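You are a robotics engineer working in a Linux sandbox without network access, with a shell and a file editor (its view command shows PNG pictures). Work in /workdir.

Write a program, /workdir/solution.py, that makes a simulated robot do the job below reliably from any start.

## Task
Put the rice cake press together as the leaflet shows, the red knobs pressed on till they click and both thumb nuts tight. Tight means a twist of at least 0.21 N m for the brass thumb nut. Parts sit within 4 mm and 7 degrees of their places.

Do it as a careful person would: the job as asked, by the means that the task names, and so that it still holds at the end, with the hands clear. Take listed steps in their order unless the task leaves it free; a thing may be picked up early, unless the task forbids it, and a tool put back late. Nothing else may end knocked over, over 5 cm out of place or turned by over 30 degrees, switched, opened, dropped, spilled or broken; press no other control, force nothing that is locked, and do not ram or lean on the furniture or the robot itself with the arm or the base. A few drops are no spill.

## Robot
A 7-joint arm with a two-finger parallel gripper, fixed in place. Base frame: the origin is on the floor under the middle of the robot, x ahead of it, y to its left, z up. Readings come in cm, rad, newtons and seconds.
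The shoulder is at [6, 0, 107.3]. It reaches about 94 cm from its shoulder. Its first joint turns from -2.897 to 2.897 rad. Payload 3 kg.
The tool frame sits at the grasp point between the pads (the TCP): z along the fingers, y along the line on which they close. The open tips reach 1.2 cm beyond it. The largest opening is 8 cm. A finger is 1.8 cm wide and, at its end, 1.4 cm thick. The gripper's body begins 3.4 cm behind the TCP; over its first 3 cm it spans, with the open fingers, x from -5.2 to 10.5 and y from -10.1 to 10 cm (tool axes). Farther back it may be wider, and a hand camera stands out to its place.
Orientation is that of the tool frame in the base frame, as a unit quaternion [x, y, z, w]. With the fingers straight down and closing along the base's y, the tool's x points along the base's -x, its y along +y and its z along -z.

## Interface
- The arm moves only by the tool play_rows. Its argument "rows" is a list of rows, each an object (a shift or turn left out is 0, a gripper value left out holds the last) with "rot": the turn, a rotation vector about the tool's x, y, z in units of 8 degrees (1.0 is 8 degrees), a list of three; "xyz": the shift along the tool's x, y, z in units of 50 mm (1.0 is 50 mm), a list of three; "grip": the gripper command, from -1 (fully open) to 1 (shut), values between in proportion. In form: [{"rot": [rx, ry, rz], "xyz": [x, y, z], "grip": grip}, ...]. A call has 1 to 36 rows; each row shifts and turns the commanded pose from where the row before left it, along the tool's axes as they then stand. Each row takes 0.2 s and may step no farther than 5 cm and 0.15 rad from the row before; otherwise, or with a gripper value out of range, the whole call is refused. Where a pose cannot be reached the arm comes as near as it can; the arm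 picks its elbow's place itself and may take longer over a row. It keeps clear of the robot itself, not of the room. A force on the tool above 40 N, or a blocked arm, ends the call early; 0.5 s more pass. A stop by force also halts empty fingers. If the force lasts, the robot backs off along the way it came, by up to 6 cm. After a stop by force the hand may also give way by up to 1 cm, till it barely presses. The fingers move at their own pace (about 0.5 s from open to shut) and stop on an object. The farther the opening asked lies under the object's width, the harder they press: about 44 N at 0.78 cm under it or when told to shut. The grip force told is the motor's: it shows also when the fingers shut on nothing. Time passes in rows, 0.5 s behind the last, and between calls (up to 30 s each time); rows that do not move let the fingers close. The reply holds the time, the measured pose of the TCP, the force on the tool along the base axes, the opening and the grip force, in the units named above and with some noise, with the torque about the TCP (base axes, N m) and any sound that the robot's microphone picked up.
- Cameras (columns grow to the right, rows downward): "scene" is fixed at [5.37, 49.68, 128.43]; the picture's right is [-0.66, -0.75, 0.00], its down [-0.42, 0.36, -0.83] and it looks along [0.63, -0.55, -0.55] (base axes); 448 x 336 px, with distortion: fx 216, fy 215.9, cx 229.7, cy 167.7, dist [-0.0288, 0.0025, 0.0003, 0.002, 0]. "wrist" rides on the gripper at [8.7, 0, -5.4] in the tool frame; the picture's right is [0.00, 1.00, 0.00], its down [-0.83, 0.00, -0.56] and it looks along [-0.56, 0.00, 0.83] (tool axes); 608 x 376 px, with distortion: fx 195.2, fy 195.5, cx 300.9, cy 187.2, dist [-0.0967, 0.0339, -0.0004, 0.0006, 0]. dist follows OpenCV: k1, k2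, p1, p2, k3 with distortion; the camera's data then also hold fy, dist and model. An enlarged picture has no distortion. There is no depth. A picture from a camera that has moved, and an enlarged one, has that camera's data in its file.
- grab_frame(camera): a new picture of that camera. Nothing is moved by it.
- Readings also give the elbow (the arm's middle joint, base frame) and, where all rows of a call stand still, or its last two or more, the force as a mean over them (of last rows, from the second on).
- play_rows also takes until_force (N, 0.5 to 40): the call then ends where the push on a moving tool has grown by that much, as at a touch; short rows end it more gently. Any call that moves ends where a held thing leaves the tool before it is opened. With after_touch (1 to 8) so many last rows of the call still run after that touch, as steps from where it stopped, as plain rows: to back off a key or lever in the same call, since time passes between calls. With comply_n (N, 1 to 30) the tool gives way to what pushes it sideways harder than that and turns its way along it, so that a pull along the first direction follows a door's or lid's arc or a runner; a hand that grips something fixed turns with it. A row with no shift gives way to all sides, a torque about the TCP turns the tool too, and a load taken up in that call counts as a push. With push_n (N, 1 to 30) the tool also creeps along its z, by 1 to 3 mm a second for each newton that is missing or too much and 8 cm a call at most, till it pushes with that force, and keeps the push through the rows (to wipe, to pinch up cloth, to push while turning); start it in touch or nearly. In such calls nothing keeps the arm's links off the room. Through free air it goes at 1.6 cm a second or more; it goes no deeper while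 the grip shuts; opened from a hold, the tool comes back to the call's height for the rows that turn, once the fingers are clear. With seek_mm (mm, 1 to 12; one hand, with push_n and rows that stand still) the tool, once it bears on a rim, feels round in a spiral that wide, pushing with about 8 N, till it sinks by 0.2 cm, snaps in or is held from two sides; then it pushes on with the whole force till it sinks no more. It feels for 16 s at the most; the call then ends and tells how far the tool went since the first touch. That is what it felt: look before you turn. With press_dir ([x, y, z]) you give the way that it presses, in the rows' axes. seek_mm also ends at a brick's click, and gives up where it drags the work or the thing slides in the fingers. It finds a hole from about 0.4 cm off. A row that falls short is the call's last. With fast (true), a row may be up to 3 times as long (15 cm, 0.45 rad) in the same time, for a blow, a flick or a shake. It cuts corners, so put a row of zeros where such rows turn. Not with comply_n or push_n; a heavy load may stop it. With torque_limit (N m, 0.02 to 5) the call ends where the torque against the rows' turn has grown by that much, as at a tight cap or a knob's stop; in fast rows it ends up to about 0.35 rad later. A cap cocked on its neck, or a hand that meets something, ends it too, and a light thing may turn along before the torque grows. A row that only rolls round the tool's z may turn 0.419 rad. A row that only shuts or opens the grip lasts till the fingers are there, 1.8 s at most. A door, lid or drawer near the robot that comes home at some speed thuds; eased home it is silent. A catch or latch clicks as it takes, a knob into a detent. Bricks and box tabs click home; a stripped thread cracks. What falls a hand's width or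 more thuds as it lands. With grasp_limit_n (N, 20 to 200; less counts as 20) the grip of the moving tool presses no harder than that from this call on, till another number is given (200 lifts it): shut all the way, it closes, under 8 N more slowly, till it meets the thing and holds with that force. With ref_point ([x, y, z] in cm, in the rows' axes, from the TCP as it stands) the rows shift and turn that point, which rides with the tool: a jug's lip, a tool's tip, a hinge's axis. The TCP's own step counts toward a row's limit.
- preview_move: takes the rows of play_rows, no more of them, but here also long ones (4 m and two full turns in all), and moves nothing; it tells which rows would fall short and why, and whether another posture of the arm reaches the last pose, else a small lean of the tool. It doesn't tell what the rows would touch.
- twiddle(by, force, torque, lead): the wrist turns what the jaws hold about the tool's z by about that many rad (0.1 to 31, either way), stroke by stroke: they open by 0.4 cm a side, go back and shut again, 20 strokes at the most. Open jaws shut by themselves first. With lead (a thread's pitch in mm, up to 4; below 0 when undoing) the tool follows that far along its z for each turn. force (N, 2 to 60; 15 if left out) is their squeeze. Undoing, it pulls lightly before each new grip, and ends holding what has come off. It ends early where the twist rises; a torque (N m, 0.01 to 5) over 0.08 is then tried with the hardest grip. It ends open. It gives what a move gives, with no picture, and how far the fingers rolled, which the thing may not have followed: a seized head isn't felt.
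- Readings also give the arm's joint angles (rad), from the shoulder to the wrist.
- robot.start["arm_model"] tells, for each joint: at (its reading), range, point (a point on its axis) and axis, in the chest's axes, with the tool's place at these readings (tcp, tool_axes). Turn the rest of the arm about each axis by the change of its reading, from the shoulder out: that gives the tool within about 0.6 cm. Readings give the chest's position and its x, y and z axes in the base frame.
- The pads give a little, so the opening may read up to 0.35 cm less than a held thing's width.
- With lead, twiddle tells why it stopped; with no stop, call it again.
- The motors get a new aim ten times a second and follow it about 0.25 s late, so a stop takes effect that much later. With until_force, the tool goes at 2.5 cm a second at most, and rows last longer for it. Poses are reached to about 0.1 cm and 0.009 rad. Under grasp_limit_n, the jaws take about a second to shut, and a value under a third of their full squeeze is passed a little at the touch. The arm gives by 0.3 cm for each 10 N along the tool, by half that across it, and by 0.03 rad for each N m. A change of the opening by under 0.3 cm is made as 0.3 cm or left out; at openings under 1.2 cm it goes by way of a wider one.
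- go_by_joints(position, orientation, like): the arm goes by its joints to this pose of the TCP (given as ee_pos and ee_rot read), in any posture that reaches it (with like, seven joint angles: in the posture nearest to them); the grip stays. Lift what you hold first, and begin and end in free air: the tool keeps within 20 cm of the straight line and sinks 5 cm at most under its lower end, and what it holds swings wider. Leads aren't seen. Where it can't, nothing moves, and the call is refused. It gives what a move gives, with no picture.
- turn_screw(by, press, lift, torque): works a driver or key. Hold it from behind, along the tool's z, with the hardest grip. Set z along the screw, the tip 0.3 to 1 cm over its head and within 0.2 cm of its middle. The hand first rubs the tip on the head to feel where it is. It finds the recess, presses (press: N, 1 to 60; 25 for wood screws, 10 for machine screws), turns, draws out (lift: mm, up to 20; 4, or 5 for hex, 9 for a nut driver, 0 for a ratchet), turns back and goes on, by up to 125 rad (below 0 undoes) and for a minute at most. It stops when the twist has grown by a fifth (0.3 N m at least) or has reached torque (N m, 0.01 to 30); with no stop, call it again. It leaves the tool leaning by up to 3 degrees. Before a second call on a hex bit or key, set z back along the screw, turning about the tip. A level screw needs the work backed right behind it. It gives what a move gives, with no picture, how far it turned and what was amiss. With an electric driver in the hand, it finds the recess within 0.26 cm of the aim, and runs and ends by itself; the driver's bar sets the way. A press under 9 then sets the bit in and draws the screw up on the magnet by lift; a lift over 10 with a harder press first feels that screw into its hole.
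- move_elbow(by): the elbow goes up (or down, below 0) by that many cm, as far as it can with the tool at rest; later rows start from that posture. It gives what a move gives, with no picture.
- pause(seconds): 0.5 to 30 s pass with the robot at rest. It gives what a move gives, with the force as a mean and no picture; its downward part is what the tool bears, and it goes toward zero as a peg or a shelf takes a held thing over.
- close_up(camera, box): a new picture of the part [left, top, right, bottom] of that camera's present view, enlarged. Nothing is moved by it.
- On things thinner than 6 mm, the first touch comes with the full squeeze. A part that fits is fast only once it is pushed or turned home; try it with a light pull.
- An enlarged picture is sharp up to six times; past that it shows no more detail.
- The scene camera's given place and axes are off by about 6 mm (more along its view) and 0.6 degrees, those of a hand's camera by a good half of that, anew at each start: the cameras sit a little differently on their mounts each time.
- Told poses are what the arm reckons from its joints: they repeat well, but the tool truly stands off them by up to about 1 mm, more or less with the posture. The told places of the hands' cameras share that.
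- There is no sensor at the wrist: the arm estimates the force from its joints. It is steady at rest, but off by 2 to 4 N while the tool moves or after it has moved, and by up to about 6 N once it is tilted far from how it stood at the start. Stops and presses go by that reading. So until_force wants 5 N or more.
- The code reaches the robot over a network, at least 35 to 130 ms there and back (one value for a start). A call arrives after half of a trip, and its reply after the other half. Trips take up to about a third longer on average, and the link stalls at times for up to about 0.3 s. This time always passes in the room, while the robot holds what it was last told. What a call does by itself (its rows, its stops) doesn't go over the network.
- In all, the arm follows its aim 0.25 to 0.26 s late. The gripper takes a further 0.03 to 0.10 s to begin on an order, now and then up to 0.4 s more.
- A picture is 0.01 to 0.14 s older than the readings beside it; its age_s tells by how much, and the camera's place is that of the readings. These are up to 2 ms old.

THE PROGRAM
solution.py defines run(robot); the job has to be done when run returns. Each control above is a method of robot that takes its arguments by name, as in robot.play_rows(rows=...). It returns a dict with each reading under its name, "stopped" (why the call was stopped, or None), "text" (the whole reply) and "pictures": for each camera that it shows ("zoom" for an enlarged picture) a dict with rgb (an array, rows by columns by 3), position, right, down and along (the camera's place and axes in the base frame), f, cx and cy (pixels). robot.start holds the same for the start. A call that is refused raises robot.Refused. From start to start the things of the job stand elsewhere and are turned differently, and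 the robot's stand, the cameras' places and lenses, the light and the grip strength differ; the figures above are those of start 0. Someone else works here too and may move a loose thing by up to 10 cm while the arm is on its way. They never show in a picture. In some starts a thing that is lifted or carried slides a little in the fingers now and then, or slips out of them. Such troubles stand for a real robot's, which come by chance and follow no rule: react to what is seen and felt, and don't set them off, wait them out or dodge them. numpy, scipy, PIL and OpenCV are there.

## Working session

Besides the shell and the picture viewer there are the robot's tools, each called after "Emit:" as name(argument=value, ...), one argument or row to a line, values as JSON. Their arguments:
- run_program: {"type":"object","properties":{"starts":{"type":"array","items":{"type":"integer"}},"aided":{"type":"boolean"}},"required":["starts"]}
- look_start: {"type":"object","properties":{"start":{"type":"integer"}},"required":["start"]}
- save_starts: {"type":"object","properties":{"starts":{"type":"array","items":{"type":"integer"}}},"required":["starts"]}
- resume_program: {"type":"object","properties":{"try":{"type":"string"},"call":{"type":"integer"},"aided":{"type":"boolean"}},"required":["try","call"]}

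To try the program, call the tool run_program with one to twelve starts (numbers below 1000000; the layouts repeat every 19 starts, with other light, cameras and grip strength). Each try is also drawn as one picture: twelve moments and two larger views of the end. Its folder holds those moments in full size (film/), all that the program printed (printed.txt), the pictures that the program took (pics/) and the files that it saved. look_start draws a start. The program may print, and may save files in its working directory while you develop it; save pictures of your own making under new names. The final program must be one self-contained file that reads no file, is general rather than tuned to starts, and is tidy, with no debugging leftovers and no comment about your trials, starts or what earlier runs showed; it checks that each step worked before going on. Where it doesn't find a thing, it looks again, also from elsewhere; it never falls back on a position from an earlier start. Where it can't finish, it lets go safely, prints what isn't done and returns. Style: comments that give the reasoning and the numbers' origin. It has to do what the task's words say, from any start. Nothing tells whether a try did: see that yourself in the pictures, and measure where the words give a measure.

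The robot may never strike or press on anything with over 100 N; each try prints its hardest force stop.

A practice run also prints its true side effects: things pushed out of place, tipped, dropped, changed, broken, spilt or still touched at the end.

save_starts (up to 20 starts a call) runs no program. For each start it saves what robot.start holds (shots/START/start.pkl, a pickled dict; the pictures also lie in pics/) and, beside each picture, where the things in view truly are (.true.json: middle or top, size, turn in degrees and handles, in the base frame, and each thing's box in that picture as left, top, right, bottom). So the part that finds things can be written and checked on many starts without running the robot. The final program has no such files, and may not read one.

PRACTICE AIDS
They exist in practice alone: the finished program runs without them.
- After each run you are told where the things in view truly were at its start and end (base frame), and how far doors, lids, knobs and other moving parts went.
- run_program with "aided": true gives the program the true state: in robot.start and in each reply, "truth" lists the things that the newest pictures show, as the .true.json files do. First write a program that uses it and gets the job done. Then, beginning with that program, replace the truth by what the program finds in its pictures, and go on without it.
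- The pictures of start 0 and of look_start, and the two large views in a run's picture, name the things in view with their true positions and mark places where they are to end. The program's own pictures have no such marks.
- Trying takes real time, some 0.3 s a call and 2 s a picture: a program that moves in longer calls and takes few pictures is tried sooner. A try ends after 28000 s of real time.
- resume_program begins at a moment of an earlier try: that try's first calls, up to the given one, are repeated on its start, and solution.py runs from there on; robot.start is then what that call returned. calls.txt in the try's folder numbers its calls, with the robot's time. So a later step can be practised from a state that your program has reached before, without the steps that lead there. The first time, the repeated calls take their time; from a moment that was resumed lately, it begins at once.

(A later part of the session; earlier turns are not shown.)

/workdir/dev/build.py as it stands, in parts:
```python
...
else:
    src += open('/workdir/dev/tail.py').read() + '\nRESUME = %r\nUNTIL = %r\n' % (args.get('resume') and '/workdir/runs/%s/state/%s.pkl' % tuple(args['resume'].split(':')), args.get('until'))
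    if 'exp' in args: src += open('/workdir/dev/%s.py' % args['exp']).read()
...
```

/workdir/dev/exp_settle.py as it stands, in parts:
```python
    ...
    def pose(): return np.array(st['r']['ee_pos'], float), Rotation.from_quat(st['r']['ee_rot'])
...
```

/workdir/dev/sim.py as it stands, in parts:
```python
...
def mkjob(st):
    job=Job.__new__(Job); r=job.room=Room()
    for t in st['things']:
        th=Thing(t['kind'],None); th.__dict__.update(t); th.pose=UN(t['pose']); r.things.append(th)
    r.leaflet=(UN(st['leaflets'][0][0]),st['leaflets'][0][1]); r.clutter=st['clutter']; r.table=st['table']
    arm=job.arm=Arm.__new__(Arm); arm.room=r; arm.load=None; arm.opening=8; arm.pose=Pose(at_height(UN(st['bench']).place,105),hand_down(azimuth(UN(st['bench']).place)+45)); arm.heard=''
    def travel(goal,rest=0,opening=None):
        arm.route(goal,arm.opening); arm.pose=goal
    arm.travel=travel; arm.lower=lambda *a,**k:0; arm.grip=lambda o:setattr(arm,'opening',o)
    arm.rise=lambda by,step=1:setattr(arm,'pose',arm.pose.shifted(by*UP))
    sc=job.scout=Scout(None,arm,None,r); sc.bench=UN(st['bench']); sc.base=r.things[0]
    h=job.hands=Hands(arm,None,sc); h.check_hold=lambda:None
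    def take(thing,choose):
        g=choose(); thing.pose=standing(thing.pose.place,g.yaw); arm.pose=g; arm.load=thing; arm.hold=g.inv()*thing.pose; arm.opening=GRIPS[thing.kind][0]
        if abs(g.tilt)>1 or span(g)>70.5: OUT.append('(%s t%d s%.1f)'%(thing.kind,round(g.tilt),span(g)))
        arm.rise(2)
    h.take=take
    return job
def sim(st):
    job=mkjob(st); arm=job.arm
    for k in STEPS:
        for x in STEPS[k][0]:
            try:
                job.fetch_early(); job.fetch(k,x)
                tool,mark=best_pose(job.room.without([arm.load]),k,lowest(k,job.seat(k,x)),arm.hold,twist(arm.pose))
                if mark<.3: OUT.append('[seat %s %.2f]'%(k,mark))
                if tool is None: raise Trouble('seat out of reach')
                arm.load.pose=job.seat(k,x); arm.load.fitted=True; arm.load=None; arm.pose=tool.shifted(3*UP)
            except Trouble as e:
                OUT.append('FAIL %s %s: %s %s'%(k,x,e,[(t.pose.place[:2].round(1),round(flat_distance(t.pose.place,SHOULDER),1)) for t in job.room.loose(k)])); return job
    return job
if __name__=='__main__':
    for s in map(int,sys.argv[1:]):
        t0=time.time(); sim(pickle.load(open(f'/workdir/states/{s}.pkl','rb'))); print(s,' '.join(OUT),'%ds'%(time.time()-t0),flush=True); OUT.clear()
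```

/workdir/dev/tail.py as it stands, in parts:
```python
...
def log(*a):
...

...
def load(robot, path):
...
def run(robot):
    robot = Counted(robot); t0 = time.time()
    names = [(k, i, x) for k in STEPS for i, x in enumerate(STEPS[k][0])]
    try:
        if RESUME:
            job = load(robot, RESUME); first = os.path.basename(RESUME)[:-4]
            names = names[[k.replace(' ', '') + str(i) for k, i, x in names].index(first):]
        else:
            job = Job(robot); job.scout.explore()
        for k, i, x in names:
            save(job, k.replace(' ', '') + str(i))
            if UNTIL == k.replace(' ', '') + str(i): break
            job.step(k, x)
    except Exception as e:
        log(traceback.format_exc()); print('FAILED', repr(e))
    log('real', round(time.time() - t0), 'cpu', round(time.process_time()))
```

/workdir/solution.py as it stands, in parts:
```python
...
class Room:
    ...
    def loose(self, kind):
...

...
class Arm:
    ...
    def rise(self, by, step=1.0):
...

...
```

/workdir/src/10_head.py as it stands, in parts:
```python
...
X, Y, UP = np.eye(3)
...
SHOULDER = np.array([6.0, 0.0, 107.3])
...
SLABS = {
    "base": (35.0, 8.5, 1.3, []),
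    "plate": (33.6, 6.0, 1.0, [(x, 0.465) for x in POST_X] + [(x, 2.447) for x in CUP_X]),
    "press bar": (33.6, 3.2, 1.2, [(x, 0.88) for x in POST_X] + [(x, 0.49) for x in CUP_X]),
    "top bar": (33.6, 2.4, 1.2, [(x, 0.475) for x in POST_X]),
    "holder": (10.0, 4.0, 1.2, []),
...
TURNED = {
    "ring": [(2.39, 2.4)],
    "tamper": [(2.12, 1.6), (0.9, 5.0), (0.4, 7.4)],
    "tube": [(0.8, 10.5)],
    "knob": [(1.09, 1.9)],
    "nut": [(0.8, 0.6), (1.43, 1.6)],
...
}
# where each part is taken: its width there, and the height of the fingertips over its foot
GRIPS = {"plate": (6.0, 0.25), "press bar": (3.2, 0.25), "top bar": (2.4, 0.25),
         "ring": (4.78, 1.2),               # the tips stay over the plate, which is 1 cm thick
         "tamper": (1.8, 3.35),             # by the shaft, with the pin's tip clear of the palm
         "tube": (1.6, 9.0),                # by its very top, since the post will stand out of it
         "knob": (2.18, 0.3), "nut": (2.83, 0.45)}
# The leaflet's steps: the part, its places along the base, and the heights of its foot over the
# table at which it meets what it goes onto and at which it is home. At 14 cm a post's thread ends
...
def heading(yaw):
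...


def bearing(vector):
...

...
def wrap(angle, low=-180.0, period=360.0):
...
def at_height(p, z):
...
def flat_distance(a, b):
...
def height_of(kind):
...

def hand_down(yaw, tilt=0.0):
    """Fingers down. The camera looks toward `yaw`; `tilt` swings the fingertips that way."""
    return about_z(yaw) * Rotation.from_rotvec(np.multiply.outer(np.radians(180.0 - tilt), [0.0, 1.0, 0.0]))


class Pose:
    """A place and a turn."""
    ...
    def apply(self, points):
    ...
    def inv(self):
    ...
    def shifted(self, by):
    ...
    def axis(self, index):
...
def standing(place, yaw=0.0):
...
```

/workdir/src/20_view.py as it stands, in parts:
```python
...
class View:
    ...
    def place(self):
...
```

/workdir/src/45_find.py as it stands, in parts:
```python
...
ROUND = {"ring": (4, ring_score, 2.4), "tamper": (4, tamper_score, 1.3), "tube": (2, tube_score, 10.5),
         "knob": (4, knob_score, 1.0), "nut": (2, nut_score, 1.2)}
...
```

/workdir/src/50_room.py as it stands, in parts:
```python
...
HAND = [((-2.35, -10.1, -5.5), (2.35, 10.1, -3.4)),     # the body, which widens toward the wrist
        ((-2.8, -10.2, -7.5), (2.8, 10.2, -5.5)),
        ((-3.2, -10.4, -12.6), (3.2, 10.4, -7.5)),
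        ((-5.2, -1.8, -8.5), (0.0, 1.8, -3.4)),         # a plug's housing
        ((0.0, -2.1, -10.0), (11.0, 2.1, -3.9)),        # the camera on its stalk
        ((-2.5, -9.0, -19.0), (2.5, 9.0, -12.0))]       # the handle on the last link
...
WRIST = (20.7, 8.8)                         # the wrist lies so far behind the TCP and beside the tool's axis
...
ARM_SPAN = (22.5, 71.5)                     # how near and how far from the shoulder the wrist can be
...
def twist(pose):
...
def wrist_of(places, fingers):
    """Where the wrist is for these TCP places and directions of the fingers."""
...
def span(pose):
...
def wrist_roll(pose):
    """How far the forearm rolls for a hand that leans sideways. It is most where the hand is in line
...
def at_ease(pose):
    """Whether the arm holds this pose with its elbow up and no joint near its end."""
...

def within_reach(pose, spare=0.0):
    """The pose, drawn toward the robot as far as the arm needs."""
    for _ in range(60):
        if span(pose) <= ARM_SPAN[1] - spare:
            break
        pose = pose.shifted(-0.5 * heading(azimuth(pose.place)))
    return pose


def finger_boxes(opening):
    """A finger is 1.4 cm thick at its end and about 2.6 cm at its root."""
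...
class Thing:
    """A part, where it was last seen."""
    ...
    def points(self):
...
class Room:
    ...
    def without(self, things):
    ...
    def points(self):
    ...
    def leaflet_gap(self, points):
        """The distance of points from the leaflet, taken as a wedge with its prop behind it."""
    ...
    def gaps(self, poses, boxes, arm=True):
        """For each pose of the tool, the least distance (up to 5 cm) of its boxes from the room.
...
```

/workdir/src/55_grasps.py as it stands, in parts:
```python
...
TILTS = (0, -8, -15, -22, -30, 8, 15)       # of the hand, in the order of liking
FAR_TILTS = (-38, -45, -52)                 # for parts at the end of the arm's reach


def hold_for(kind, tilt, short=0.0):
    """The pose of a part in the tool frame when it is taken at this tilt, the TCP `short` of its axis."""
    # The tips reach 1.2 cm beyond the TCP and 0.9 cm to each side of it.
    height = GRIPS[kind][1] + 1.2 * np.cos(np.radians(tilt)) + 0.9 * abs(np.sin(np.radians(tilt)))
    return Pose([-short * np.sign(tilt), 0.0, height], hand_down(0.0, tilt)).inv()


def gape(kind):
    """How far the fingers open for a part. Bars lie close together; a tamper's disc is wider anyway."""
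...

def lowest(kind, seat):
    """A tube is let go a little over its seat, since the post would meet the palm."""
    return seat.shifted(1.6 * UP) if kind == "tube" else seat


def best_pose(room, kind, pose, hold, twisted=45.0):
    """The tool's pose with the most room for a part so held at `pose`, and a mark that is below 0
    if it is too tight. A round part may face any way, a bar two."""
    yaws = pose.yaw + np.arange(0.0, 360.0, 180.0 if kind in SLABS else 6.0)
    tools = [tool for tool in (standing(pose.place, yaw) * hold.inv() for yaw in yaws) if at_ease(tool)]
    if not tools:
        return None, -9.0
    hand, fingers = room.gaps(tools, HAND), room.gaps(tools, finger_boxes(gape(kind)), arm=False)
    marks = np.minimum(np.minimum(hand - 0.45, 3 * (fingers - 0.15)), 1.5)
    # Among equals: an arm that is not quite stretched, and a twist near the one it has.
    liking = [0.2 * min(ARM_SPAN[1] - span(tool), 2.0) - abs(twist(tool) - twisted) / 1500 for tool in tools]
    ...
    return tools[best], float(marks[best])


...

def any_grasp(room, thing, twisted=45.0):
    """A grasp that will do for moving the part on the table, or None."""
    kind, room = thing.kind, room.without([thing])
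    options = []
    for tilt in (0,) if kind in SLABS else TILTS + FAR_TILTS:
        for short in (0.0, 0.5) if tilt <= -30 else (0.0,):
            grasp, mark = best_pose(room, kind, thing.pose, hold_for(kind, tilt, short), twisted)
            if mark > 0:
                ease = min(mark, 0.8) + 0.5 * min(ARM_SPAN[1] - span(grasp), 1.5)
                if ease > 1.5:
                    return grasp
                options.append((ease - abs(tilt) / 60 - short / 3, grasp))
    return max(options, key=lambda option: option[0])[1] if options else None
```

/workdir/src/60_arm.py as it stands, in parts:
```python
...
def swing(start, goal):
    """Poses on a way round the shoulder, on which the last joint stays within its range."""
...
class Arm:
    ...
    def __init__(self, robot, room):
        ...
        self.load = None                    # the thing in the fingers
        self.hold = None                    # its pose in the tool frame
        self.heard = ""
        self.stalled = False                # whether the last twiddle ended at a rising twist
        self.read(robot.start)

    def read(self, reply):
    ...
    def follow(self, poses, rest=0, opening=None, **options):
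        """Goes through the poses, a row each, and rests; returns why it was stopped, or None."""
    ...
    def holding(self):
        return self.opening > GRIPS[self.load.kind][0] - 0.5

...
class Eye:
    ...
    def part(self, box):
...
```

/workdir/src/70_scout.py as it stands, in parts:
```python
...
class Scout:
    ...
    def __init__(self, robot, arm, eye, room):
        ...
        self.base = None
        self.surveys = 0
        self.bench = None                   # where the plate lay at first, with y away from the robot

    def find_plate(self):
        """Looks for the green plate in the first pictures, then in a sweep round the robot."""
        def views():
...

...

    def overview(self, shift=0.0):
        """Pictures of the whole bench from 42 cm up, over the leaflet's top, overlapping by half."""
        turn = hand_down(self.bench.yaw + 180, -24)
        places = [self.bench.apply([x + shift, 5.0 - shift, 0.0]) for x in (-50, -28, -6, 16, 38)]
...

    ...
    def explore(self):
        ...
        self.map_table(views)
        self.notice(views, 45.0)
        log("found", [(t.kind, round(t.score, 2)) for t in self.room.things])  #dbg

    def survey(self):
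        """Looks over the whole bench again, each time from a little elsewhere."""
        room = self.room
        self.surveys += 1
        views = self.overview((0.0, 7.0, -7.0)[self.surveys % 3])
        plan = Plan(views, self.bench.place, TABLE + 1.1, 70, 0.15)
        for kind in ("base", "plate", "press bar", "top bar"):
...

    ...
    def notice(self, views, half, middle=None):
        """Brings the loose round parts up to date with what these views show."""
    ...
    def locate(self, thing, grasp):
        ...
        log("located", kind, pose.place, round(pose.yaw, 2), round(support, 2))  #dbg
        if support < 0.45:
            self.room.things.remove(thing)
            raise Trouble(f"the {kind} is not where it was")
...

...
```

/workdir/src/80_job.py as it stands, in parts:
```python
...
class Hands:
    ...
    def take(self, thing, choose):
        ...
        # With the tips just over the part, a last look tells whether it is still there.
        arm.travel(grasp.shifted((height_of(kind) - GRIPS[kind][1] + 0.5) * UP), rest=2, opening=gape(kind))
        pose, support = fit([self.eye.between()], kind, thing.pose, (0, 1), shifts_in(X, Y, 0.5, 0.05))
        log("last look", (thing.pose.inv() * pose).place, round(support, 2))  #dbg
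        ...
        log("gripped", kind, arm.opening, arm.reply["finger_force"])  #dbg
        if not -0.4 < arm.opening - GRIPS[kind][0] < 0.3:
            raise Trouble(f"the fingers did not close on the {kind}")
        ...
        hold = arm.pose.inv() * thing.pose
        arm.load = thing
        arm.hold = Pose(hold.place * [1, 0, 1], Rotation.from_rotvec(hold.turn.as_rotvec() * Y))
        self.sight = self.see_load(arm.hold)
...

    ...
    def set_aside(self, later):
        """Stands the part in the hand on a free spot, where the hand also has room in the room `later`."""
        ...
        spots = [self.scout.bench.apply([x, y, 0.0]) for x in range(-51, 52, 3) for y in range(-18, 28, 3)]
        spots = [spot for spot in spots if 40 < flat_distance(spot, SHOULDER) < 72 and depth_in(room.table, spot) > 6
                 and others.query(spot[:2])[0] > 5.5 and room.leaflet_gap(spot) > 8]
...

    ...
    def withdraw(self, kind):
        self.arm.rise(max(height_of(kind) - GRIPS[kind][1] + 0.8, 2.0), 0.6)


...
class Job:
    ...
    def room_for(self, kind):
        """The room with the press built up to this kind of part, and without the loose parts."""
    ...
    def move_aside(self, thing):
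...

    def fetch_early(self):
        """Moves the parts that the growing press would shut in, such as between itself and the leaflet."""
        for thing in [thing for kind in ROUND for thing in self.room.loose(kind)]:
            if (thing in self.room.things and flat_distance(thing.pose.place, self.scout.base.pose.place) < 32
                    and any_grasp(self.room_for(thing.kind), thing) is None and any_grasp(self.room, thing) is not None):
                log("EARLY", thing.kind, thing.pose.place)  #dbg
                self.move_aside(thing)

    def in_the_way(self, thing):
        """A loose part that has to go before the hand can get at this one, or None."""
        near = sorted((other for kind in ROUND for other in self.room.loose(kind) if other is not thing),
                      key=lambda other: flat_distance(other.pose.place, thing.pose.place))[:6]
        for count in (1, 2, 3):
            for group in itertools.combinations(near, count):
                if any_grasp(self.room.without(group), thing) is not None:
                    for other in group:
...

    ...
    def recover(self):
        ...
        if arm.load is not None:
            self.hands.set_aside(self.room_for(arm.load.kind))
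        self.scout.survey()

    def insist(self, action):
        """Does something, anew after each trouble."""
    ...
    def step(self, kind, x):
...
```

```bash
cd /workdir/dev; cat > mc.py <<'EOF'
from sim import *
rng=np.random.default_rng(1)
def frame_of(job):
    r=job.room; tb=r.table; b=job.scout.bench
    yaw=min((-90,-45,-135,0),key=lambda y:abs(wrap(y-b.yaw)))
    f=standing(b.place,yaw); T=f.inv().apply(np.c_[tb,np.full(len(tb),73)]); return f*Pose([T[:,0].max(),np.median(np.sort(T[:,1])[:4]),0])
def cases(n,seed=1):
    rng=np.random.default_rng(seed); out=[]
    for s in range(19):
        job=mkjob(pickle.load(open(f'/workdir/states/{s}.pkl','rb'))); f=frame_of(job)
        room=job.room.without([t for t in job.room.things if t.kind in ROUND]); tree=cKDTree(room.points()[:,:2])
        k=0
        while k<n:
            kind=rng.choice(['ring','ring','tamper','tamper','knob','knob','nut'])
            mid=kind in('knob','nut') and rng.random()<.2
            x=rng.uniform(-62,-25) if mid else rng.uniform(-93,-66) if kind in('ring','nut') else rng.uniform(-27,-4)
            p=f.apply([x,rng.uniform(33,42) if mid else rng.uniform(25,47),0]); r=max(a for a,b in TURNED[kind])
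            if room.leaflet_gap(p)<r+2.8 or tree.query(p[:2])[0]<r+2.8: continue
            k+=1; out.append((s,room,Thing(kind,standing(p))))
    return out
def planar(tool):
    z=tool.axis(2); inward=SHOULDER-(tool.place-WRIST[0]*z); inward-=inward@z*z; l=tool.turn.inv().apply(inward)
    tw=wrap(np.degrees(np.arctan2(-l[1],l[0]))*-1,-135)
    w=wrist_of(tool.place,z)-SHOULDER; n=np.cross(w,z); n/=np.linalg.norm(n)
    return tw,np.degrees(np.arcsin(abs(n[2])/np.hypot(*(w/np.linalg.norm(w))[:2]).clip(1e-3)if abs(n[2])<np.hypot(*(w/np.linalg.norm(w))[:2]) else 1))
def easy2(t,lim=71.6):
    sp=span(t)
    if sp>lim: return False
    if at_ease(t): return True
    tw,sw=planar(t)
    return sp>55 and -115<tw<205 and sw<60
def search(room,thing,tilts,rolls,shorts,raises,ease):
    kind=thing.kind; best=(-9,None)
    for up in raises:
      for roll in rolls:
        for tilt in tilts:
            for short in shorts:
                turn=hand_down(0,tilt)*Rotation.from_euler('x',roll,degrees=True)
                h=GRIPS[kind][1]+up+1.2*np.cos(np.radians(tilt))+.9*abs(np.sin(np.radians(tilt)))+(gape(kind)/2+1.4)*abs(np.sin(np.radians(roll)))*(kind!='tamper')*(up==0)
                g=Pose([-short,0,h],turn)
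                tools=[t for t in (standing(thing.pose.place,y)*g for y in np.arange(0,360,6.)) if ease(t)]
                if not tools: continue
                m=np.minimum(room.gaps(tools,HAND)-.45,3*(room.gaps(tools,finger_boxes(gape(kind)),arm=False)-.15))
                if m.max()>best[0]: best=(m.max(),(tilt,roll,short,up,round(twist(tools[m.argmax()]))))
                if best[0]>0: return best
    return best
if __name__=='__main__':
    t=hand_down(40,0); print(planar(Pose([60,0,80],t)),twist(Pose([60,0,80],t)))
    C=cases(20); bad=[c for c in C if any_grasp(c[1],c[2]) is None]; print(len(C),len(bad))
    for s,room,th in bad:
        T=TILTS+FAR_TILTS; res=[]
        for name,a in (('ease',(T,(0,),(0,),(0,),easy2)),('more',(T+(20,24,-60),(0,),(0,.5,-.5),(0,),easy2)),('up',(T+(20,24,30,38,45)*(th.kind=='tamper'),(0,),(0,.5,-.5),({'tamper':3.2,'ring':.4,'knob':.7,'nut':.5}[th.kind],),easy2)),('roll',(T+(20,),(10,-10,18,-18),(0,),(0,),easy2))):
            m,how=search(room,th,*a); res.append('%s %.1f %s'%(name,m,how if m>0 else ''))
            if m>0 and name=='ease': break
        foot,w=room.leaflet
        print(s,th.kind,'d %.0f'%flat_distance(th.pose.place,SHOULDER),foot.inv().apply(th.pose.place)[:2].round(),' | '.join(res),flush=True)
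EOF
time python3 mc.py
```

```text
(np.float64(40.0), np.float64(4.558082143917251e-15)) 40.0
380 48
0 tamper d 98 [41.  2.] ease -9.0  | more -9.0  | up -9.0  | roll -9.0 
0 tamper d 93 [32.  1.] ease -9.0  | more -9.0  | up -9.0  | roll -9.0 
0 tamper d 92 [33. -0.] ease -9.0  | more -9.0  | up -9.0  | roll -9.0 
0 knob d 91 [33. -1.] ease -9.0  | more -9.0  | up -9.0  | roll -9.0 
0 tamper d 95 [39. -1.] ease -9.0  | more -9.0  | up -9.0  | roll -9.0 
3 ring d 91 [-49.  -1.] ease -9.0  | more -9.0  | up -9.0  | roll -9.0 
3 ring d 93 [-46.   3.] ease -9.0  | more -9.0  | up -9.0  | roll -9.0 
6 nut d 83 [-27.   1.] ease -0.5  | more -0.2  | up -0.1  | roll 0.1 (-38, 18, 0, 0, 102)
6 ring d 89 [-47.  -0.] ease -9.0  | more 0.2 (-45, 0, -0.5, 0, 174) | up 0.5 (-45, 0, -0.5, 0.4, 174) | roll 0.8 (-45, 18, 0, 0, 181)
6 ring d 90 [-49.   0.] ease -9.0  | more -9.0  | up -9.0  | roll -9.0 
6 tamper d 91 [34.  1.] ease -9.0  | more -9.0  | up 2.1 (-52, 0, -0.5, 3.2, 186) | roll -9.0 
6 tamper d 90 [29.  2.] ease -9.0  | more -9.0  | up 0.6 (-38, 0, -0.5, 3.2, 194) | roll -9.0 
6 knob d 90 [35. -0.] ease -9.0  | more -9.0  | up -9.0  | roll -9.0 
6 tamper d 92 [35.  1.] ease -9.0  | more -9.0  | up -9.0  | roll -9.0 
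7 nut d 92 [-52.   4.] ease -9.0  | more -9.0  | up -9.0  | roll -9.0 
7 nut d 91 [-52.   4.] ease -9.0  | more -9.0  | up -9.0  | roll -9.0 
7 ring d 90 [-55.  -1.] ease -9.0  | more -9.0  | up -9.0  | roll -9.0 
8 knob d 85 [26.  4.] ease 0.1 (-45, 0, 0, 0, 220)
8 tamper d 85 [27.  4.] ease 0.3 (-38, 0, 0, 0, -133)
8 knob d 85 [29.  4.] ease 0.8 (-38, 0, 0, 0, -132)
8 ring d 92 [-39.  -3.] ease -9.0  | more -9.0  | up -9.0  | roll -9.0 
8 knob d 86 [43.  0.] ease 0.1 (-45, 0, 0, 0, 136)
8 nut d 93 [-37.   1.] ease -9.0  | more -9.0  | up -9.0  | roll -9.0 
8 ring d 93 [-35.   1.] ease -9.0  | more -9.0  | up -9.0  | roll -9.0 
9 ring d 94 [-29.  -2.] ease -9.0  | more -9.0  | up -9.0  | roll -9.0 
9 tamper d 92 [36.  5.] ease -9.0  | more -9.0  | up -9.0  | roll -9.0 
9 knob d 95 [45.  4.] ease -9.0  | more -9.0  | up -9.0  | roll -9.0 
9 knob d 90 [33.  3.] ease -9.0  | more -9.0  | up -9.0  | roll -9.0 
9 nut d 98 [-37.  -1.] ease -9.0  | more -9.0  | up -9.0  | roll -9.0 
9 nut d 97 [-38.  -2.] ease -9.0  | more -9.0  | up -9.0  | roll -9.0 
11 tamper d 92 [39. -2.] ease -9.0  | more -9.0  | up -9.0  | roll -9.0 
11 ring d 93 [-38.  -7.] ease -9.0  | more -9.0  | up -9.0  | roll -9.0 
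11 ring d 94 [-34.  -3.] ease -9.0  | more -9.0  | up -9.0  | roll -9.0 
11 tamper d 92 [39. -1.] ease -9.0  | more -9.0  | up -9.0  | roll -9.0 
11 ring d 96 [-40.  -4.] ease -9.0  | more -9.0  | up -9.0  | roll -9.0 
11 nut d 93 [-28.  -2.] ease -9.0  | more -9.0  | up -9.0  | roll -9.0 
11 knob d 90 [43. -5.] ease -9.0  | more -9.0  | up -9.0  | roll -9.0 
11 nut d 95 [-33.  -1.] ease -9.0  | more -9.0  | up -9.0  | roll -9.0 
14 knob d 87 [27. -0.] ease -0.7  | more 0.1 (-45, 0, -0.5, 0, 222) | up 0.8 (-45, 0, 0, 0.7, 222) | roll 0.3 (-45, -10, 0, 0, 221)
14 tamper d 96 [38.  3.] ease -9.0  | more -9.0  | up -9.0  | roll -9.0 
14 tamper d 89 [31. -1.] ease -0.1  | more 0.3 (-38, 0, -0.5, 0, 195) | up 0.9 (-30, 0, -0.5, 3.2, 195) | roll 0.1 (-38, 10, 0, 0, 183)
14 knob d 89 [38. -5.] ease -9.0  | more -9.0  | up -9.0  | roll -9.0 
15 ring d 94 [-43.   9.] ease -9.0  | more -9.0  | up -9.0  | roll -9.0 
15 knob d 80 [26. -0.] ease 0.3 (-38, 0, 0, 0, -106)
15 nut d 89 [-42.   3.] ease -9.0  | more 0.2 (-45, 0, -0.5, 0, 170) | up 0.7 (-45, 0, -0.5, 0.5, 164) | roll -9.0 
16 ring d 92 [-51.   2.] ease -9.0  | more -9.0  | up -9.0  | roll -9.0 
17 ring d 93 [-42.   1.] ease -9.0  | more -9.0  | up -9.0  | roll -9.0 
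18 ring d 92 [-41.  -2.] ease -9.0  | more -9.0  | up -9.0  | roll -9.0 
real	0m23.031s
user	0m23.084s
sys	0m0.072s
```

```bash
cd /workdir; cat > dev/e1.py <<'EOF'

def run(robot):
    job = Job(robot); arm = job.arm
    arm.follow(swing(arm.pose, Pose(at_height(SHOULDER + 55 * heading(-30), 105), hand_down(-30 + 150, -10)))[1:], rest=2)
    res = []; n = 0
    def planar(tool):
        z = tool.axis(2); inward = SHOULDER - (tool.place - WRIST[0] * z); l = tool.turn.inv().apply(inward)
        return wrap(np.degrees(np.arctan2(l[1], l[0])), -135)
    def test(goal):
        nonlocal n
        top = within_reach(goal.shifted(8 * UP))
        way = swing(arm.pose, top)[::2] + [top, goal]
        steps = [a.inv() * b for a, b in zip(way, way[1:])]
        rows = [{"xyz": (s.place / 5).tolist(), "rot": (s.turn.as_rotvec(degrees=True) / 8).tolist()} for s in steps]
        r = robot.preview_move(rows=rows); n += 1
        if n in (1, 8): log({k: v for k, v in r.items() if k != 'pictures'})
        return r['text']
    def at(tw, tilt, sp):
        d = 95.0
        while span(Pose(at_height(SHOULDER + d * heading(-30), 75.5), hand_down(-30 + tw, tilt))) > sp: d -= .02
        return Pose(at_height(SHOULDER + d * heading(-30), 75.5), hand_down(-30 + tw, tilt))
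    for tw, tilt, sp in [(180, -48, s) for s in (70, 71, 71.3, 71.5, 71.7, 71.9, 72.1, 72.4)] + [(tw, tilt, sp) for tw in (90, 120, 150, 195, 205, 215, 222) for tilt in (-22, -38, -50) for sp in (64, 69, 71.4)]:
        g = at(tw, tilt, sp); t = test(g)
        log(tw, tilt, sp, 'planar', round(planar(g)), 'roll', round(wrist_roll(g)), t[:170].replace('\n', ' | '))
EOF
python3 dev/build.py exp=e1
```

```text
(no output)
```

Emit:
run_program(
  starts=[0],
)

```text
start 0: the program ran to its end; ended at 17 s after 72 calls; force stops 0; side effects: none; picture: runs/032_start0/film.png
truly, at the start (base frame, cm): press base middle [74.3, -4.4, 81.1], turned -88.0 degrees; green mould plate middle [63.3, -2.3, 73.5], turned 90.0 degrees; yellow press bar middle [55.6, -3.2, 73.6], turned -87.0 degrees; wooden top bar middle [49.5, -6.3, 73.6], turned -93.0 degrees; steel mould ring middle [59.6, 19.5, 74.2], turned 40.0 degrees; white tamper middle [61.1, -39.2, 76.7], turned -6.0 degrees; steel mould ring middle [63.3, 28.6, 74.2], turned -111.0 degrees; white tamper middle [71.8, -28.2, 76.7], turned 154.0 degrees; steel mould ring middle [91.1, 22.9, 74.2], turned -116.0 degrees; white tamper middle [84.1, -45.0, 76.7], turned 47.0 degrees; steel mould ring middle [74.4, 40.1, 74.2], turned -28.0 degrees; white tamper middle [54.1, -35.7, 76.7], turned 32.0 degrees; guide tube middle [78.9, 28.2, 79.4], turned -93.0 degrees; guide tube middle [78.6, 22.2, 79.4], turned -93.0 degrees; red knob middle [83.9, -29.5, 73.9], turned -8.0 degrees; red knob middle [61.4, -22.4, 73.9], turned -23.0 degrees
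truly, at the end (base frame, cm): press base middle [74.3, -4.4, 81.1], turned -88.0 degrees; green mould plate middle [63.3, -2.3, 73.5], turned 90.0 degrees; yellow press bar middle [55.6, -3.2, 73.6], turned -87.0 degrees; wooden top bar middle [49.5, -6.3, 73.6], turned -93.0 degrees; steel mould ring middle [59.6, 19.5, 74.2], turned 40.0 degrees; white tamper middle [61.1, -39.2, 76.7], turned -6.0 degrees; steel mould ring middle [63.3, 28.6, 74.2], turned -111.0 degrees; white tamper middle [71.8, -28.2, 76.7], turned 154.0 degrees; steel mould ring middle [91.1, 22.9, 74.2], turned -116.0 degrees; white tamper middle [84.1, -45.0, 76.7], turned 47.0 degrees; steel mould ring middle [74.4, 40.1, 74.2], turned -28.0 degrees; white tamper middle [54.1, -35.7, 76.7], turned 32.0 degrees; guide tube middle [78.9, 28.2, 79.4], turned -93.0 degrees; guide tube middle [78.6, 22.2, 79.4], turned -93.0 degrees; red knob middle [83.9, -29.5, 73.9], turned -8.0 degrees; red knob middle [61.4, -22.4, 73.9], turned -23.0 degrees
```

```bash
cd /workdir; cat runs/032_start0/printed.txt | tail -5; cut -c12-330 runs/032_start0/log.txt | head -12;  cut -c12-150 runs/032_start0/log.txt | tail -n +13
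```

```text
{'stopped': None, 'text': 'every row is in reach', 'every row is in reach': ''}
180 -48 70 planar 180 roll 0 every row is in reach
180 -48 71 planar 180 roll 0 every row is in reach
180 -48 71.3 planar 180 roll 0 every row is in reach
180 -48 71.5 planar 180 roll 0 every row is in reach
180 -48 71.7 planar 180 roll 0 every row is in reach
180 -48 71.9 planar 180 roll 0 every row is in reach
180 -48 72.1 planar 180 roll 0 every row is in reach
{'stopped': None, 'text': 'would fall short: row 8 (row 8: the arm is stretched; short by 1.3 cm and 0.0 rad; no clear posture reaches the last pose from here)', 'would fall short': 'row 8 (row 8: the arm is stretched; short by 1.3 cm and 0.0 rad; no clear posture reaches the last pose from here)'}
180 -48 72.4 planar 180 roll 0 would fall short: row 8 (row 8: the arm is stretched; short by 1.3 cm and 0.0 rad; no clear posture reaches the last pose from here)
90 -22 64 planar 81 roll -23 every row is in reach
90 -22 69 planar 81 roll -20 every row is in reach
90 -22 71.4 planar 81 roll -19 every row is in reach
90 -38 64 planar 74 roll -41 every row is in reach
90 -38 69 planar 75 roll -37 every row is in reach
90 -38 71.4 planar 76 roll -35 every row is in reach
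90 -50 64 planar 70 roll -51 every row is in reach
90 -50 69 planar 72 roll -48 every row is in reach
90 -50 71.4 planar 72 roll -46 every row is in reach
120 -22 64 planar 109 roll -27 every row is in reach
120 -22 69 planar 110 roll -22 every row is in reach
120 -22 71.4 planar 110 roll -19 every row is in reach
120 -38 64 planar 99 roll -58 every row is in reach
120 -38 69 planar 100 roll -47 every row is in reach
120 -38 71.4 planar 100 roll -41 every row is in reach
120 -50 64 planar 90 roll -76 every row is in reach
120 -50 69 planar 91 roll -66 every row is in reach
120 -50 71.4 planar 92 roll -59 every row is in reach
150 -22 64 planar 142 roll -18 every row is in reach
150 -22 69 planar 143 roll -12 every row is in reach
150 -22 71.4 planar 143 roll -10 every row is in reach
150 -38 64 planar 131 roll -80 every row is in reach
150 -38 69 planar 132 roll -48 every row is in reach
150 -38 71.4 planar 132 roll -34 every row is in reach
150 -50 64 planar 117 roll -90 every row is in reach
150 -50 69 planar 118 roll -90 every row is in reach
150 -50 71.4 planar 119 roll -68 every row is in reach
195 -22 64 planar 199 roll 3 every row is in reach
195 -22 69 planar 199 roll 2 every row is in reach
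195 -22 71.4 planar 199 roll 1 every row is in reach
195 -38 64 planar 207 roll 89 every row is in reach
195 -38 69 planar 206 roll 28 every row is in reach
195 -38 71.4 planar 206 roll 15 every row is in reach
195 -50 64 planar 219 roll 89 every row is in reach
195 -50 69 planar 218 roll 89 every row is in reach
195 -50 71.4 planar 217 roll 68 every row is in reach
205 -22 64 planar 212 roll 14 every row is in reach
205 -22 69 planar 211 roll 9 every row is in reach
205 -22 71.4 planar 211 roll 7 every row is in reach
205 -38 64 planar 222 roll 86 every row is in reach
205 -38 69 planar 221 roll 45 every row is in reach
205 -38 71.4 planar 221 roll 30 every row is in reach
205 -50 64 planar -123 roll 90 every row is in reach
205 -50 69 planar -125 roll 90 every row is in reach
205 -50 71.4 planar -126 roll 69 would fall short: row 8 (row 8: joint 2, 7 at its end (1 is at the shoulder); short by 1.8 cm and 0.0 rad;
215 -22 64 planar 223 roll 21 every row is in reach
215 -22 69 planar 223 roll 15 every row is in reach
215 -22 71.4 planar 223 roll 12 every row is in reach
215 -38 64 planar -125 roll 75 every row is in reach
215 -38 69 planar -126 roll 49 every row is in reach
215 -38 71.4 planar -126 roll 37 would fall short: row 8 (row 8: joint 2, 7 at its end (1 is at the shoulder); short by 4.1 cm and 0.0 rad;
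215 -50 64 planar -111 roll 90 every row is in reach
215 -50 69 planar -113 roll 85 would fall short: row 9 (row 9: joint 2, 7 at its end (1 is at the shoulder); short by 5.9 cm and 0.0 rad; a
215 -50 71.4 planar -113 roll 67 would fall short: row 8, 9 (row 8: joint 2, 7 at its end (1 is at the shoulder); short by 0.8 cm and 0.035
222 -22 64 planar -129 roll 24 every row is in reach
222 -22 69 planar -129 roll 18 every row is in reach
222 -22 71.4 planar -129 roll 15 would fall short: row 8 (row 8: joint 2, 7 at its end (1 is at the shoulder); short by 5.0 cm and 0.0 rad;
222 -38 64 planar -117 roll 69 every row is in reach
222 -38 69 planar -118 roll 50 would fall short: row 9 (row 9: joint 2, 7 at its end (1 is at the shoulder); short by 7.1 cm and 0.017 rad;
222 -38 71.4 planar -118 roll 40 would fall short: row 7, 8, 9 (row 7: joint 2, 7 at its end (1 is at the shoulder); short by 1.1 cm and 0.
222 -50 64 planar -104 roll 90 would fall short: row 10 (row 10: joint 2, 7 at its end (1 is at the shoulder); short by 6.1 cm and 0.017 ra
222 -50 69 planar -106 roll 79 would fall short: row 8, 9, 10 (row 8: joint 2, 7 at its end (1 is at the shoulder); short by 1.5 cm and 0.0
222 -50 71.4 planar -106 roll 65 would fall short: row 8, 9, 10 (row 8: joint 2, 7 at its end (1 is at the shoulder); short by 2.3 cm and 0
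```

```bash
cd /workdir/dev; cat > t14.py <<'EOF'
from sim import *
def outline(t):
    if t.kind in SLABS:
        l,w=SLABS[t.kind][:2]; c=np.array([[-l,-w,0],[l,-w,0],[l,w,0],[-l,w,0],[-l,-w,0]])/2
        return t.pose.apply(np.vstack([np.linspace(a,b,200) for a,b in zip(c,c[1:])]))[:,:2]
    r=max(a for a,b in TURNED[t.kind]); return t.pose.apply([r*heading(a) for a in range(0,360,10)])[:,:2]
for s in range(19):
    job=mkjob(pickle.load(open(f'/workdir/states/{s}.pkl','rb'))); T=[t for t in job.room.things if t.kind!='tube']
    O=[outline(t) for t in T]; d=sorted((round(cKDTree(O[i]).query(O[j])[0].min(),1),T[i].kind,T[j].kind) for i in range(len(T)) for j in range(i))
    mids=[]
    for i,j in ((1,0),(1,2),(2,3)):
        t=T[i]; w=SLABS[t.kind][1]; mids.append(round(min(cKDTree(O[j]).query(t.pose.apply([x,y*w/2,0])[:2])[0] for y in(-1,1) for x in(-1,1)),1))
    print(s,[float(m) for m in mids],[(float(a),b,c) for a,b,c in d[:3]])
EOF
python3 t14.py
```

```text
0 [3.6, 3.1, 3.1] [(1.8, 'top bar', 'press bar'), (2.2, 'knob', 'plate'), (2.4, 'press bar', 'plate')]
1 [4.0, 2.4, 2.4] [(1.7, 'top bar', 'press bar'), (1.9, 'press bar', 'plate'), (2.6, 'ring', 'top bar')]
2 [2.2, 2.9, 4.8] [(1.5, 'plate', 'base'), (2.7, 'press bar', 'plate'), (2.7, 'ring', 'ring')]
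3 [2.6, 3.4, 5.5] [(1.9, 'plate', 'base'), (2.0, 'press bar', 'plate'), (2.2, 'knob', 'base')]
4 [2.9, 3.2, 3.0] [(1.9, 'nut', 'press bar'), (2.1, 'top bar', 'press bar'), (2.3, 'plate', 'base')]
5 [3.0, 3.0, 3.3] [(2.4, 'top bar', 'press bar'), (2.5, 'press bar', 'plate'), (2.9, 'plate', 'base')]
6 [3.6, 2.7, 3.1] [(1.8, 'press bar', 'plate'), (2.0, 'top bar', 'press bar'), (2.6, 'nut', 'ring')]
7 [2.9, 3.4, 3.6] [(1.9, 'plate', 'base'), (2.7, 'press bar', 'plate'), (3.0, 'top bar', 'press bar')]
8 [8.7, 3.8, 3.4] [(1.8, 'ring', 'plate'), (2.1, 'tamper', 'press bar'), (2.3, 'tamper', 'base')]
9 [2.6, 3.4, 5.2] [(1.7, 'press bar', 'plate'), (2.1, 'plate', 'base'), (2.3, 'ring', 'plate')]
10 [3.7, 1.9, 4.3] [(1.8, 'press bar', 'plate'), (2.2, 'tamper', 'top bar'), (2.8, 'plate', 'base')]
11 [6.9, 4.5, 2.2] [(2.1, 'tamper', 'plate'), (2.1, 'top bar', 'press bar'), (2.4, 'press bar', 'plate')]
12 [5.6, 3.9, 3.9] [(2.6, 'plate', 'base'), (2.7, 'tamper', 'press bar'), (2.8, 'top bar', 'press bar')]
13 [3.6, 2.5, 3.2] [(1.6, 'press bar', 'plate'), (2.0, 'plate', 'base'), (2.2, 'top bar', 'press bar')]
14 [2.3, 2.6, 5.5] [(1.7, 'plate', 'base'), (1.9, 'press bar', 'plate'), (2.1, 'knob', 'knob')]
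15 [3.8, 4.3, 3.4] [(2.4, 'top bar', 'press bar'), (2.6, 'knob', 'base'), (3.0, 'knob', 'plate')]
16 [3.0, 3.4, 4.9] [(2.5, 'plate', 'base'), (2.9, 'press bar', 'plate'), (3.2, 'knob', 'base')]
17 [5.7, 4.0, 4.9] [(1.9, 'press bar', 'plate'), (2.9, 'knob', 'top bar'), (3.4, 'ring', 'plate')]
18 [6.0, 2.0, 4.1] [(1.9, 'press bar', 'plate'), (2.3, 'tamper', 'plate'), (2.4, 'tamper', 'press bar')]
```

```bash
cd /workdir; python3 - <<'EOF'
p='src/10_head.py'; s=open(p).read()
a=s.index('# where each part is taken'); b=s.index("# The leaflet's steps")
s=s[:a]+'''# where each part is taken: the height of the fingertips over its foot
TIPS = {"plate": 0.25, "press bar": 0.25, "top bar": 0.25, "knob": 0.3, "nut": 0.45,
        "ring": 1.2,                        # the tips stay over the plate, which is 1 cm thick
        "tamper": 3.35,                     # by the shaft, with the pin's tip clear of the palm
        "tube": 9.0}                        # by its very top, since the post will stand out of it
'''+s[b:]
s=s.replace('''def hand_down(''','''def width_of(kind, tips=None):
    """How wide a part is for fingers that reach down to `tips` over its foot."""
    if kind in SLABS:
        return SLABS[kind][1]
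    return 2 * max(radius for radius, top in TURNED[kind] if top > (TIPS[kind] if tips is None else tips))


def hand_down(''')
open(p,'w').write(s)

p='src/50_room.py'; s=open(p).read()
s=s.replace('''def within_reach(pose, spare=0.0):''','''def at_a_stretch(pose):
    """Whether the arm holds this pose at all. When it is nearly straight, it can roll about itself
    so that the hand lies in its plane; the last joint's turn is then reckoned from that plane."""
    inward = pose.inv().apply(SHOULDER)
    return at_ease(pose) or (60.0 < span(pose) < ARM_SPAN[1] + 0.3 and -110 < wrap(bearing(inward), -135.0) < 212
                             and -125 < twist(pose) < 215)


def within_reach(pose, spare=0.0):''')
open(p,'w').write(s)

p='src/55_grasps.py'; s=open(p).read()
a=s.index('def hold_for'); b=s.index('def lowest')
s=s[:a]+'''def tips_under(tilt):
    """How far the fingertips reach below the TCP: they end 1.2 cm beyond it and 0.9 cm to each side."""
    return 1.2 * np.cos(np.radians(tilt)) + 0.9 * abs(np.sin(np.radians(tilt)))


def hold_for(kind, tilt, short=0.0, higher=0.0):
    """The pose of a part in the tool frame when it is taken at this tilt, the TCP `short` of its axis."""
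    return Pose([-short * np.sign(tilt), 0.0, TIPS[kind] + higher + tips_under(tilt)], hand_down(0.0, tilt)).inv()


def gape(kind):
    """How far the fingers open for a part. Bars lie close together; a tamper's disc is wider anyway."""
    return width_of(kind) + (0.8 if kind in SLABS else 1.2)


'''+s[b:]
s=s.replace("def best_pose(room, kind, pose, hold, twisted=45.0):","def best_pose(room, kind, pose, hold, twisted=45.0, allowed=at_ease):")
s=s.replace("for yaw in yaws) if at_ease(tool)]","for yaw in yaws) if allowed(tool)]")
s=s.replace('''    hand, fingers = room.gaps(tools, HAND), room.gaps(tools, finger_boxes(gape(kind)), arm=False)
''','''    # Beside a bar the fingers open no more than there is room for.
    boxes = finger_boxes(width_of(kind) - 0.4 if kind in SLABS else gape(kind))
    hand, fingers = room.gaps(tools, HAND), room.gaps(tools, boxes, arm=False)
''')
a=s.index('def any_grasp')
s=s[:a]+'''def any_grasp(room, thing, twisted=45.0):
    """A grasp that will do for moving the part on the table, or None.

    A full grip from an easy posture comes first. Failing that, the arm stretches, and the pads take
    the part off their middle or higher up: a tamper by its pin, the others by their upper half.
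    """
    kind, room = thing.kind, room.without([thing])
    high = {"tamper": 1.9, "ring": 0.3, "knob": 0.4, "nut": 0.3}.get(kind, 0.0)
    stages = [(at_ease, [(0.0, 0.0)]), (at_a_stretch, [(0.0, 0.0), (0.5, 0.0), (-0.5, 0.0)]),
              (at_a_stretch, [(0.0, high), (0.6, high), (-0.5, high), (1.1, 0.0)])]
    for allowed, offsets in stages:
        options = []
        for tilt, (short, higher) in itertools.product((0,) if kind in SLABS else TILTS + FAR_TILTS, offsets):
            grasp, mark = best_pose(room, kind, thing.pose, hold_for(kind, tilt, short, higher), twisted, allowed)
            if mark > 0:
                ease = min(mark, 0.8) + 0.5 * min(ARM_SPAN[1] - span(grasp), 1.5)
                if ease > 1.5:
                    return grasp
                options.append((ease - abs(tilt) / 60 - abs(short) / 2, grasp))
        if options:
            return max(options, key=lambda option: option[0])[1]
    return None
'''
s=s.replace("FAR_TILTS = (-38, -45, -52)                 # for parts at the end of the arm's reach","FAR_TILTS = (21, -38, -45, -52)             # for parts in a corner or at the end of the arm's reach")
open(p,'w').write(s)

p='src/60_arm.py'; s=open(p).read()
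s=s.replace('''        self.hold = None                    # its pose in the tool frame
''','''        self.hold = None                    # its pose in the tool frame
        self.width = 0.0                    # and its width between the pads
''')
s=s.replace("return self.opening > GRIPS[self.load.kind][0] - 0.5","return self.opening > self.width - 0.45")
open(p,'w').write(s)

p='src/80_job.py'; s=open(p).read()
s=s.replace('''        arm.travel(grasp.shifted((height_of(kind) - GRIPS[kind][1] + 0.5) * UP), rest=2, opening=gape(kind))
''','''        tips = grasp.place[2] - tips_under(grasp.tilt) - thing.pose.place[2]
        width, opening = width_of(kind, tips), gape(kind)
        if kind in SLABS:                   # each finger halves the gap to the next bar
            opening = width + np.clip(self.room.without([thing]).gaps([grasp], finger_boxes(width), arm=False)[0], 0.25, 0.8)
        arm.travel(grasp.shifted((height_of(kind) - tips + 0.5) * UP), rest=2, opening=opening)
''')
s=s.replace("if not -0.4 < arm.opening - GRIPS[kind][0] < 0.3:","if not -0.4 < arm.opening - width < 0.3:")
s=s.replace("        arm.load = thing\n","        arm.load, arm.width = thing, width\n")
s=s.replace("max(height_of(kind) - GRIPS[kind][1] + 0.8, 2.0)","max(height_of(kind) - TIPS[kind] + 0.8, 2.0)")
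s=s.replace("if 40 < flat_distance(spot, SHOULDER) < 72 and","if 40 < flat_distance(spot, SHOULDER) < 75 and")
open(p,'w').write(s)
EOF
grep -n GRIPS src/*.py; sed -i 's/arm.opening=GRIPS\[thing.kind\]\[0\]/arm.opening=width_of(thing.kind)/' dev/sim.py
sed -i "s/if abs(g.tilt)>1 or span(g)>70.5:/if abs(g.tilt)>20 or span(g)>70.5 or not at_ease(g):/; s/OUT.append('(%s t%d s%.1f)'%(thing.kind,round(g.tilt),span(g)))/OUT.append('(%s t%d s%.1f tw%d h%.1f o%.1f)'%(thing.kind,round(g.tilt),span(g),twist(g),g.place[2]-tips_under(g.tilt)-73,flat_distance(g.place,thing.pose.place)))/; s/if mark<.3:/if mark<.1:/" dev/sim.py
cd dev; (python3 sim.py 0 1 2 3 4 5 6 7 8 9 > /tmp/a.txt 2>&1 &  python3 sim.py 10 11 12 13 14 15 16 17 18 > /tmp/b.txt 2>&1; wait); cat /tmp/a.txt /tmp/b.txt
```

```text
0 (ring t0 s71.3 tw131 h1.2 o0.0) ASIDE:ring (ring t-30 s71.7 tw176 h1.5 o0.6) ASIDE:tamper (tamper t-45 s71.8 tw179 h3.3 o0.5) (knob t15 s71.1 tw20 h0.3 o0.0) ASIDE:knob (knob t-30 s66.0 tw193 h0.3 o0.5) 17s
1 (ring t-22 s70.3 tw162 h1.2 o0.0) 5s
2  4s
3 EARLY:knob ASIDE:nut 7s
4  7s
5 (ring t-30 s70.8 tw162 h1.2 o0.0) ASIDE:nut 8s
6 EARLY:knob (knob t-8 s71.0 tw173 h0.3 o0.0) ASIDE:knob (knob t-38 s69.6 tw192 h0.3 o0.5) 6s
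7 ASIDE:nut 30s
8 ASIDE:knob (knob t-22 s70.2 tw204 h0.3 o0.5) 14s
9 EARLY:knob ASIDE:tamper (tamper t-38 s70.5 tw184 h3.3 o0.0) (tube t-15 s70.8 tw177 h10.2 o0.0) (tube t-15 s70.9 tw179 h10.2 o0.0) 5s
10 EARLY:knob EARLY:knob (ring t-15 s71.5 tw147 h1.2 o0.0) ASIDE:nut 9s
11 ASIDE:ring ASIDE:ring (ring t-30 s71.3 tw152 h1.2 o0.5) ASIDE:nut (nut t15 s71.1 tw19 h0.5 o0.0) 7s
12  3s
13 EARLY:knob EARLY:nut 6s
14 (tamper t-8 s71.2 tw135 h3.3 o0.0) (knob t15 s71.4 tw94 h0.3 o0.0) 6s
15 (ring t-30 s70.1 tw137 h1.2 o0.0) (ring t-22 s71.3 tw176 h1.2 o0.0) (tamper t-22 s70.6 tw177 h3.4 o0.0) 5s
16 (ring t15 s71.4 tw15 h1.2 o0.0) (knob t-22 s69.1 tw18 h0.3 o0.0) (knob t-22 s68.7 tw38 h0.3 o0.0) (knob t-30 s57.2 tw179 h0.3 o0.0) 15s
17 ASIDE:ring (ring t-30 s70.8 tw157 h1.2 o1.1) 6s
18  4s
```

```bash
cd /workdir; python3 - <<'EOF'
p='src/55_grasps.py'; s=open(p).read()
a=s.index('def any_grasp')
s=s[:a]+'''def any_grasp(room, thing, twisted=45.0, bold=True):
    """A grasp that will do for moving the part on the table, or None.

    A full grip from an easy posture comes first. Failing that, and if `bold`, the arm stretches, and
    the pads take the part off their middle or higher up: a tamper by its pin, others by their upper half.
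    """
    kind, room = thing.kind, room.without([thing])
    high = {"tamper": 1.9, "ring": 0.3, "knob": 0.4, "nut": 0.3}.get(kind, 0.0)
    awkward = [(0.0, 0.0), (0.5, 0.0), (-0.5, 0.0), (0.0, high), (0.6, high), (-0.5, high), (1.1, 0.0)]
    for allowed, offsets in [(at_ease, awkward[:1]), (at_a_stretch, awkward)][:1 + bold]:
        options = []
        for tilt, (short, higher) in itertools.product((0,) if kind in SLABS else TILTS + FAR_TILTS, offsets):
            grasp, mark = best_pose(room, kind, thing.pose, hold_for(kind, tilt, short, higher), twisted, allowed)
            if mark > 0:
                ease = min(mark, 0.8) + 0.5 * min(ARM_SPAN[1] - span(grasp), 1.5)
                if ease > 1.5:
                    return grasp
                options.append((ease - abs(tilt) / 90 - abs(short) / 3 - 0.1 * (higher > 0), grasp))
        if options:
            return max(options, key=lambda option: option[0])[1]
    return None
'''
open(p,'w').write(s)

p='src/80_job.py'; s=open(p).read()
a=s.index('    def fetch_early'); b=s.index('    def in_the_way')
s=s[:a]+'''    def fetch_early(self):
        """Moves the parts that the growing press would shut in, such as between itself and the leaflet."""
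        for thing in [thing for kind in ROUND for thing in self.room.loose(kind)]:
            if thing not in self.room.things or flat_distance(thing.pose.place, self.scout.base.pose.place) > 32:
                continue
            later = self.room_for(thing.kind)
            for bold in (False, True):
                if any_grasp(later, thing, bold=bold) is not None:
                    break
                if any_grasp(self.room, thing, bold=bold) is not None:
                    log("EARLY", thing.kind, thing.pose.place)  #dbg
                    self.move_aside(thing)
                    break

'''+s[b:]
s=s.replace('''            self.hands.set_aside(self.room_for(arm.load.kind))
        self.scout.survey()
''','''            self.hands.set_aside(self.room_for(arm.load.kind))
        if self.scout.explored:
            self.scout.survey()
''')
open(p,'w').write(s)

p='src/70_scout.py'; s=open(p).read()
s=s.replace('''        self.surveys = 0
''','''        self.explored = False
        self.surveys = 0
''')
s=s.replace('''    def overview(self, shift=0.0):
        """Pictures of the whole bench from 42 cm up, over the leaflet's top, overlapping by half."""
''','''    def overview(self):
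        """Pictures of the whole bench from 42 cm up, over the leaflet's top; each time from a little elsewhere."""
        shift = (0.0, 7.0, -7.0)[self.surveys % 3]
        self.surveys += 1
''')
s=s.replace('''        """Looks over the whole bench again, each time from a little elsewhere."""
        room = self.room
        self.surveys += 1
        views = self.overview((0.0, 7.0, -7.0)[self.surveys % 3])
''','''        """Looks over the whole bench again."""
        room = self.room
        views = self.overview()
''')
s=s.replace('''        self.notice(views, 45.0)
        log("found"''','''        self.notice(views, 45.0)
        self.explored = True
        log("found"''')
s=s.replace("        if support < 0.45:\n            self.room.things.remove(thing)","        if support < (0.3 if kind == \"top bar\" else 0.45):\n            self.room.things.remove(thing)")
open(p,'w').write(s)

p='dev/tail.py'; s=open(p).read()
s=s.replace("job = Job(robot); job.scout.explore()","job = Job(robot); job.insist(job.scout.explore)")
s=s.replace("    return job\n","    job.scout.explored = True; job.scout.surveys = 1\n    return job\n")
s=s.replace("            job.step(k, x)\n","            job.step(k, x)\n        else:\n            log('DONE'); job.arm.rise(8.0, 3.0)\n")
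open(p,'w').write(s)
EOF
cd dev; (python3 sim.py 0 6 7 > /tmp/a.txt 2>&1 &  python3 sim.py 8 9 17 > /tmp/b.txt 2>&1; wait); cat /tmp/a.txt /tmp/b.txt; cd ..; python3 dev/build.py; python3 -m pyflakes solution.py 2>/dev/null | head
```

```text
0 EARLY:knob (knob t-30 s66.1 tw151 h0.3 o0.0) (ring t0 s71.3 tw47 h1.2 o0.0) ASIDE:ring (ring t-30 s71.7 tw176 h1.5 o0.6) ASIDE:tamper (tamper t-45 s71.2 tw179 h5.2 o0.6) (knob t15 s71.1 tw20 h0.3 o0.0) 7s
6 EARLY:knob (knob t-8 s71.0 tw173 h0.3 o0.0) ASIDE:knob (knob t-38 s69.6 tw192 h0.3 o0.5) 7s
7 ASIDE:nut 37s
8 ASIDE:knob (knob t-22 s69.7 tw204 h0.3 o1.1) 23s
9 EARLY:knob ASIDE:tamper (tamper t-38 s70.5 tw184 h3.3 o0.0) (tube t-15 s70.8 tw177 h10.2 o0.0) (tube t-15 s70.9 tw179 h10.2 o0.0) 7s
17 ASIDE:ring (ring t-30 s70.8 tw157 h1.2 o1.1) 8s
```

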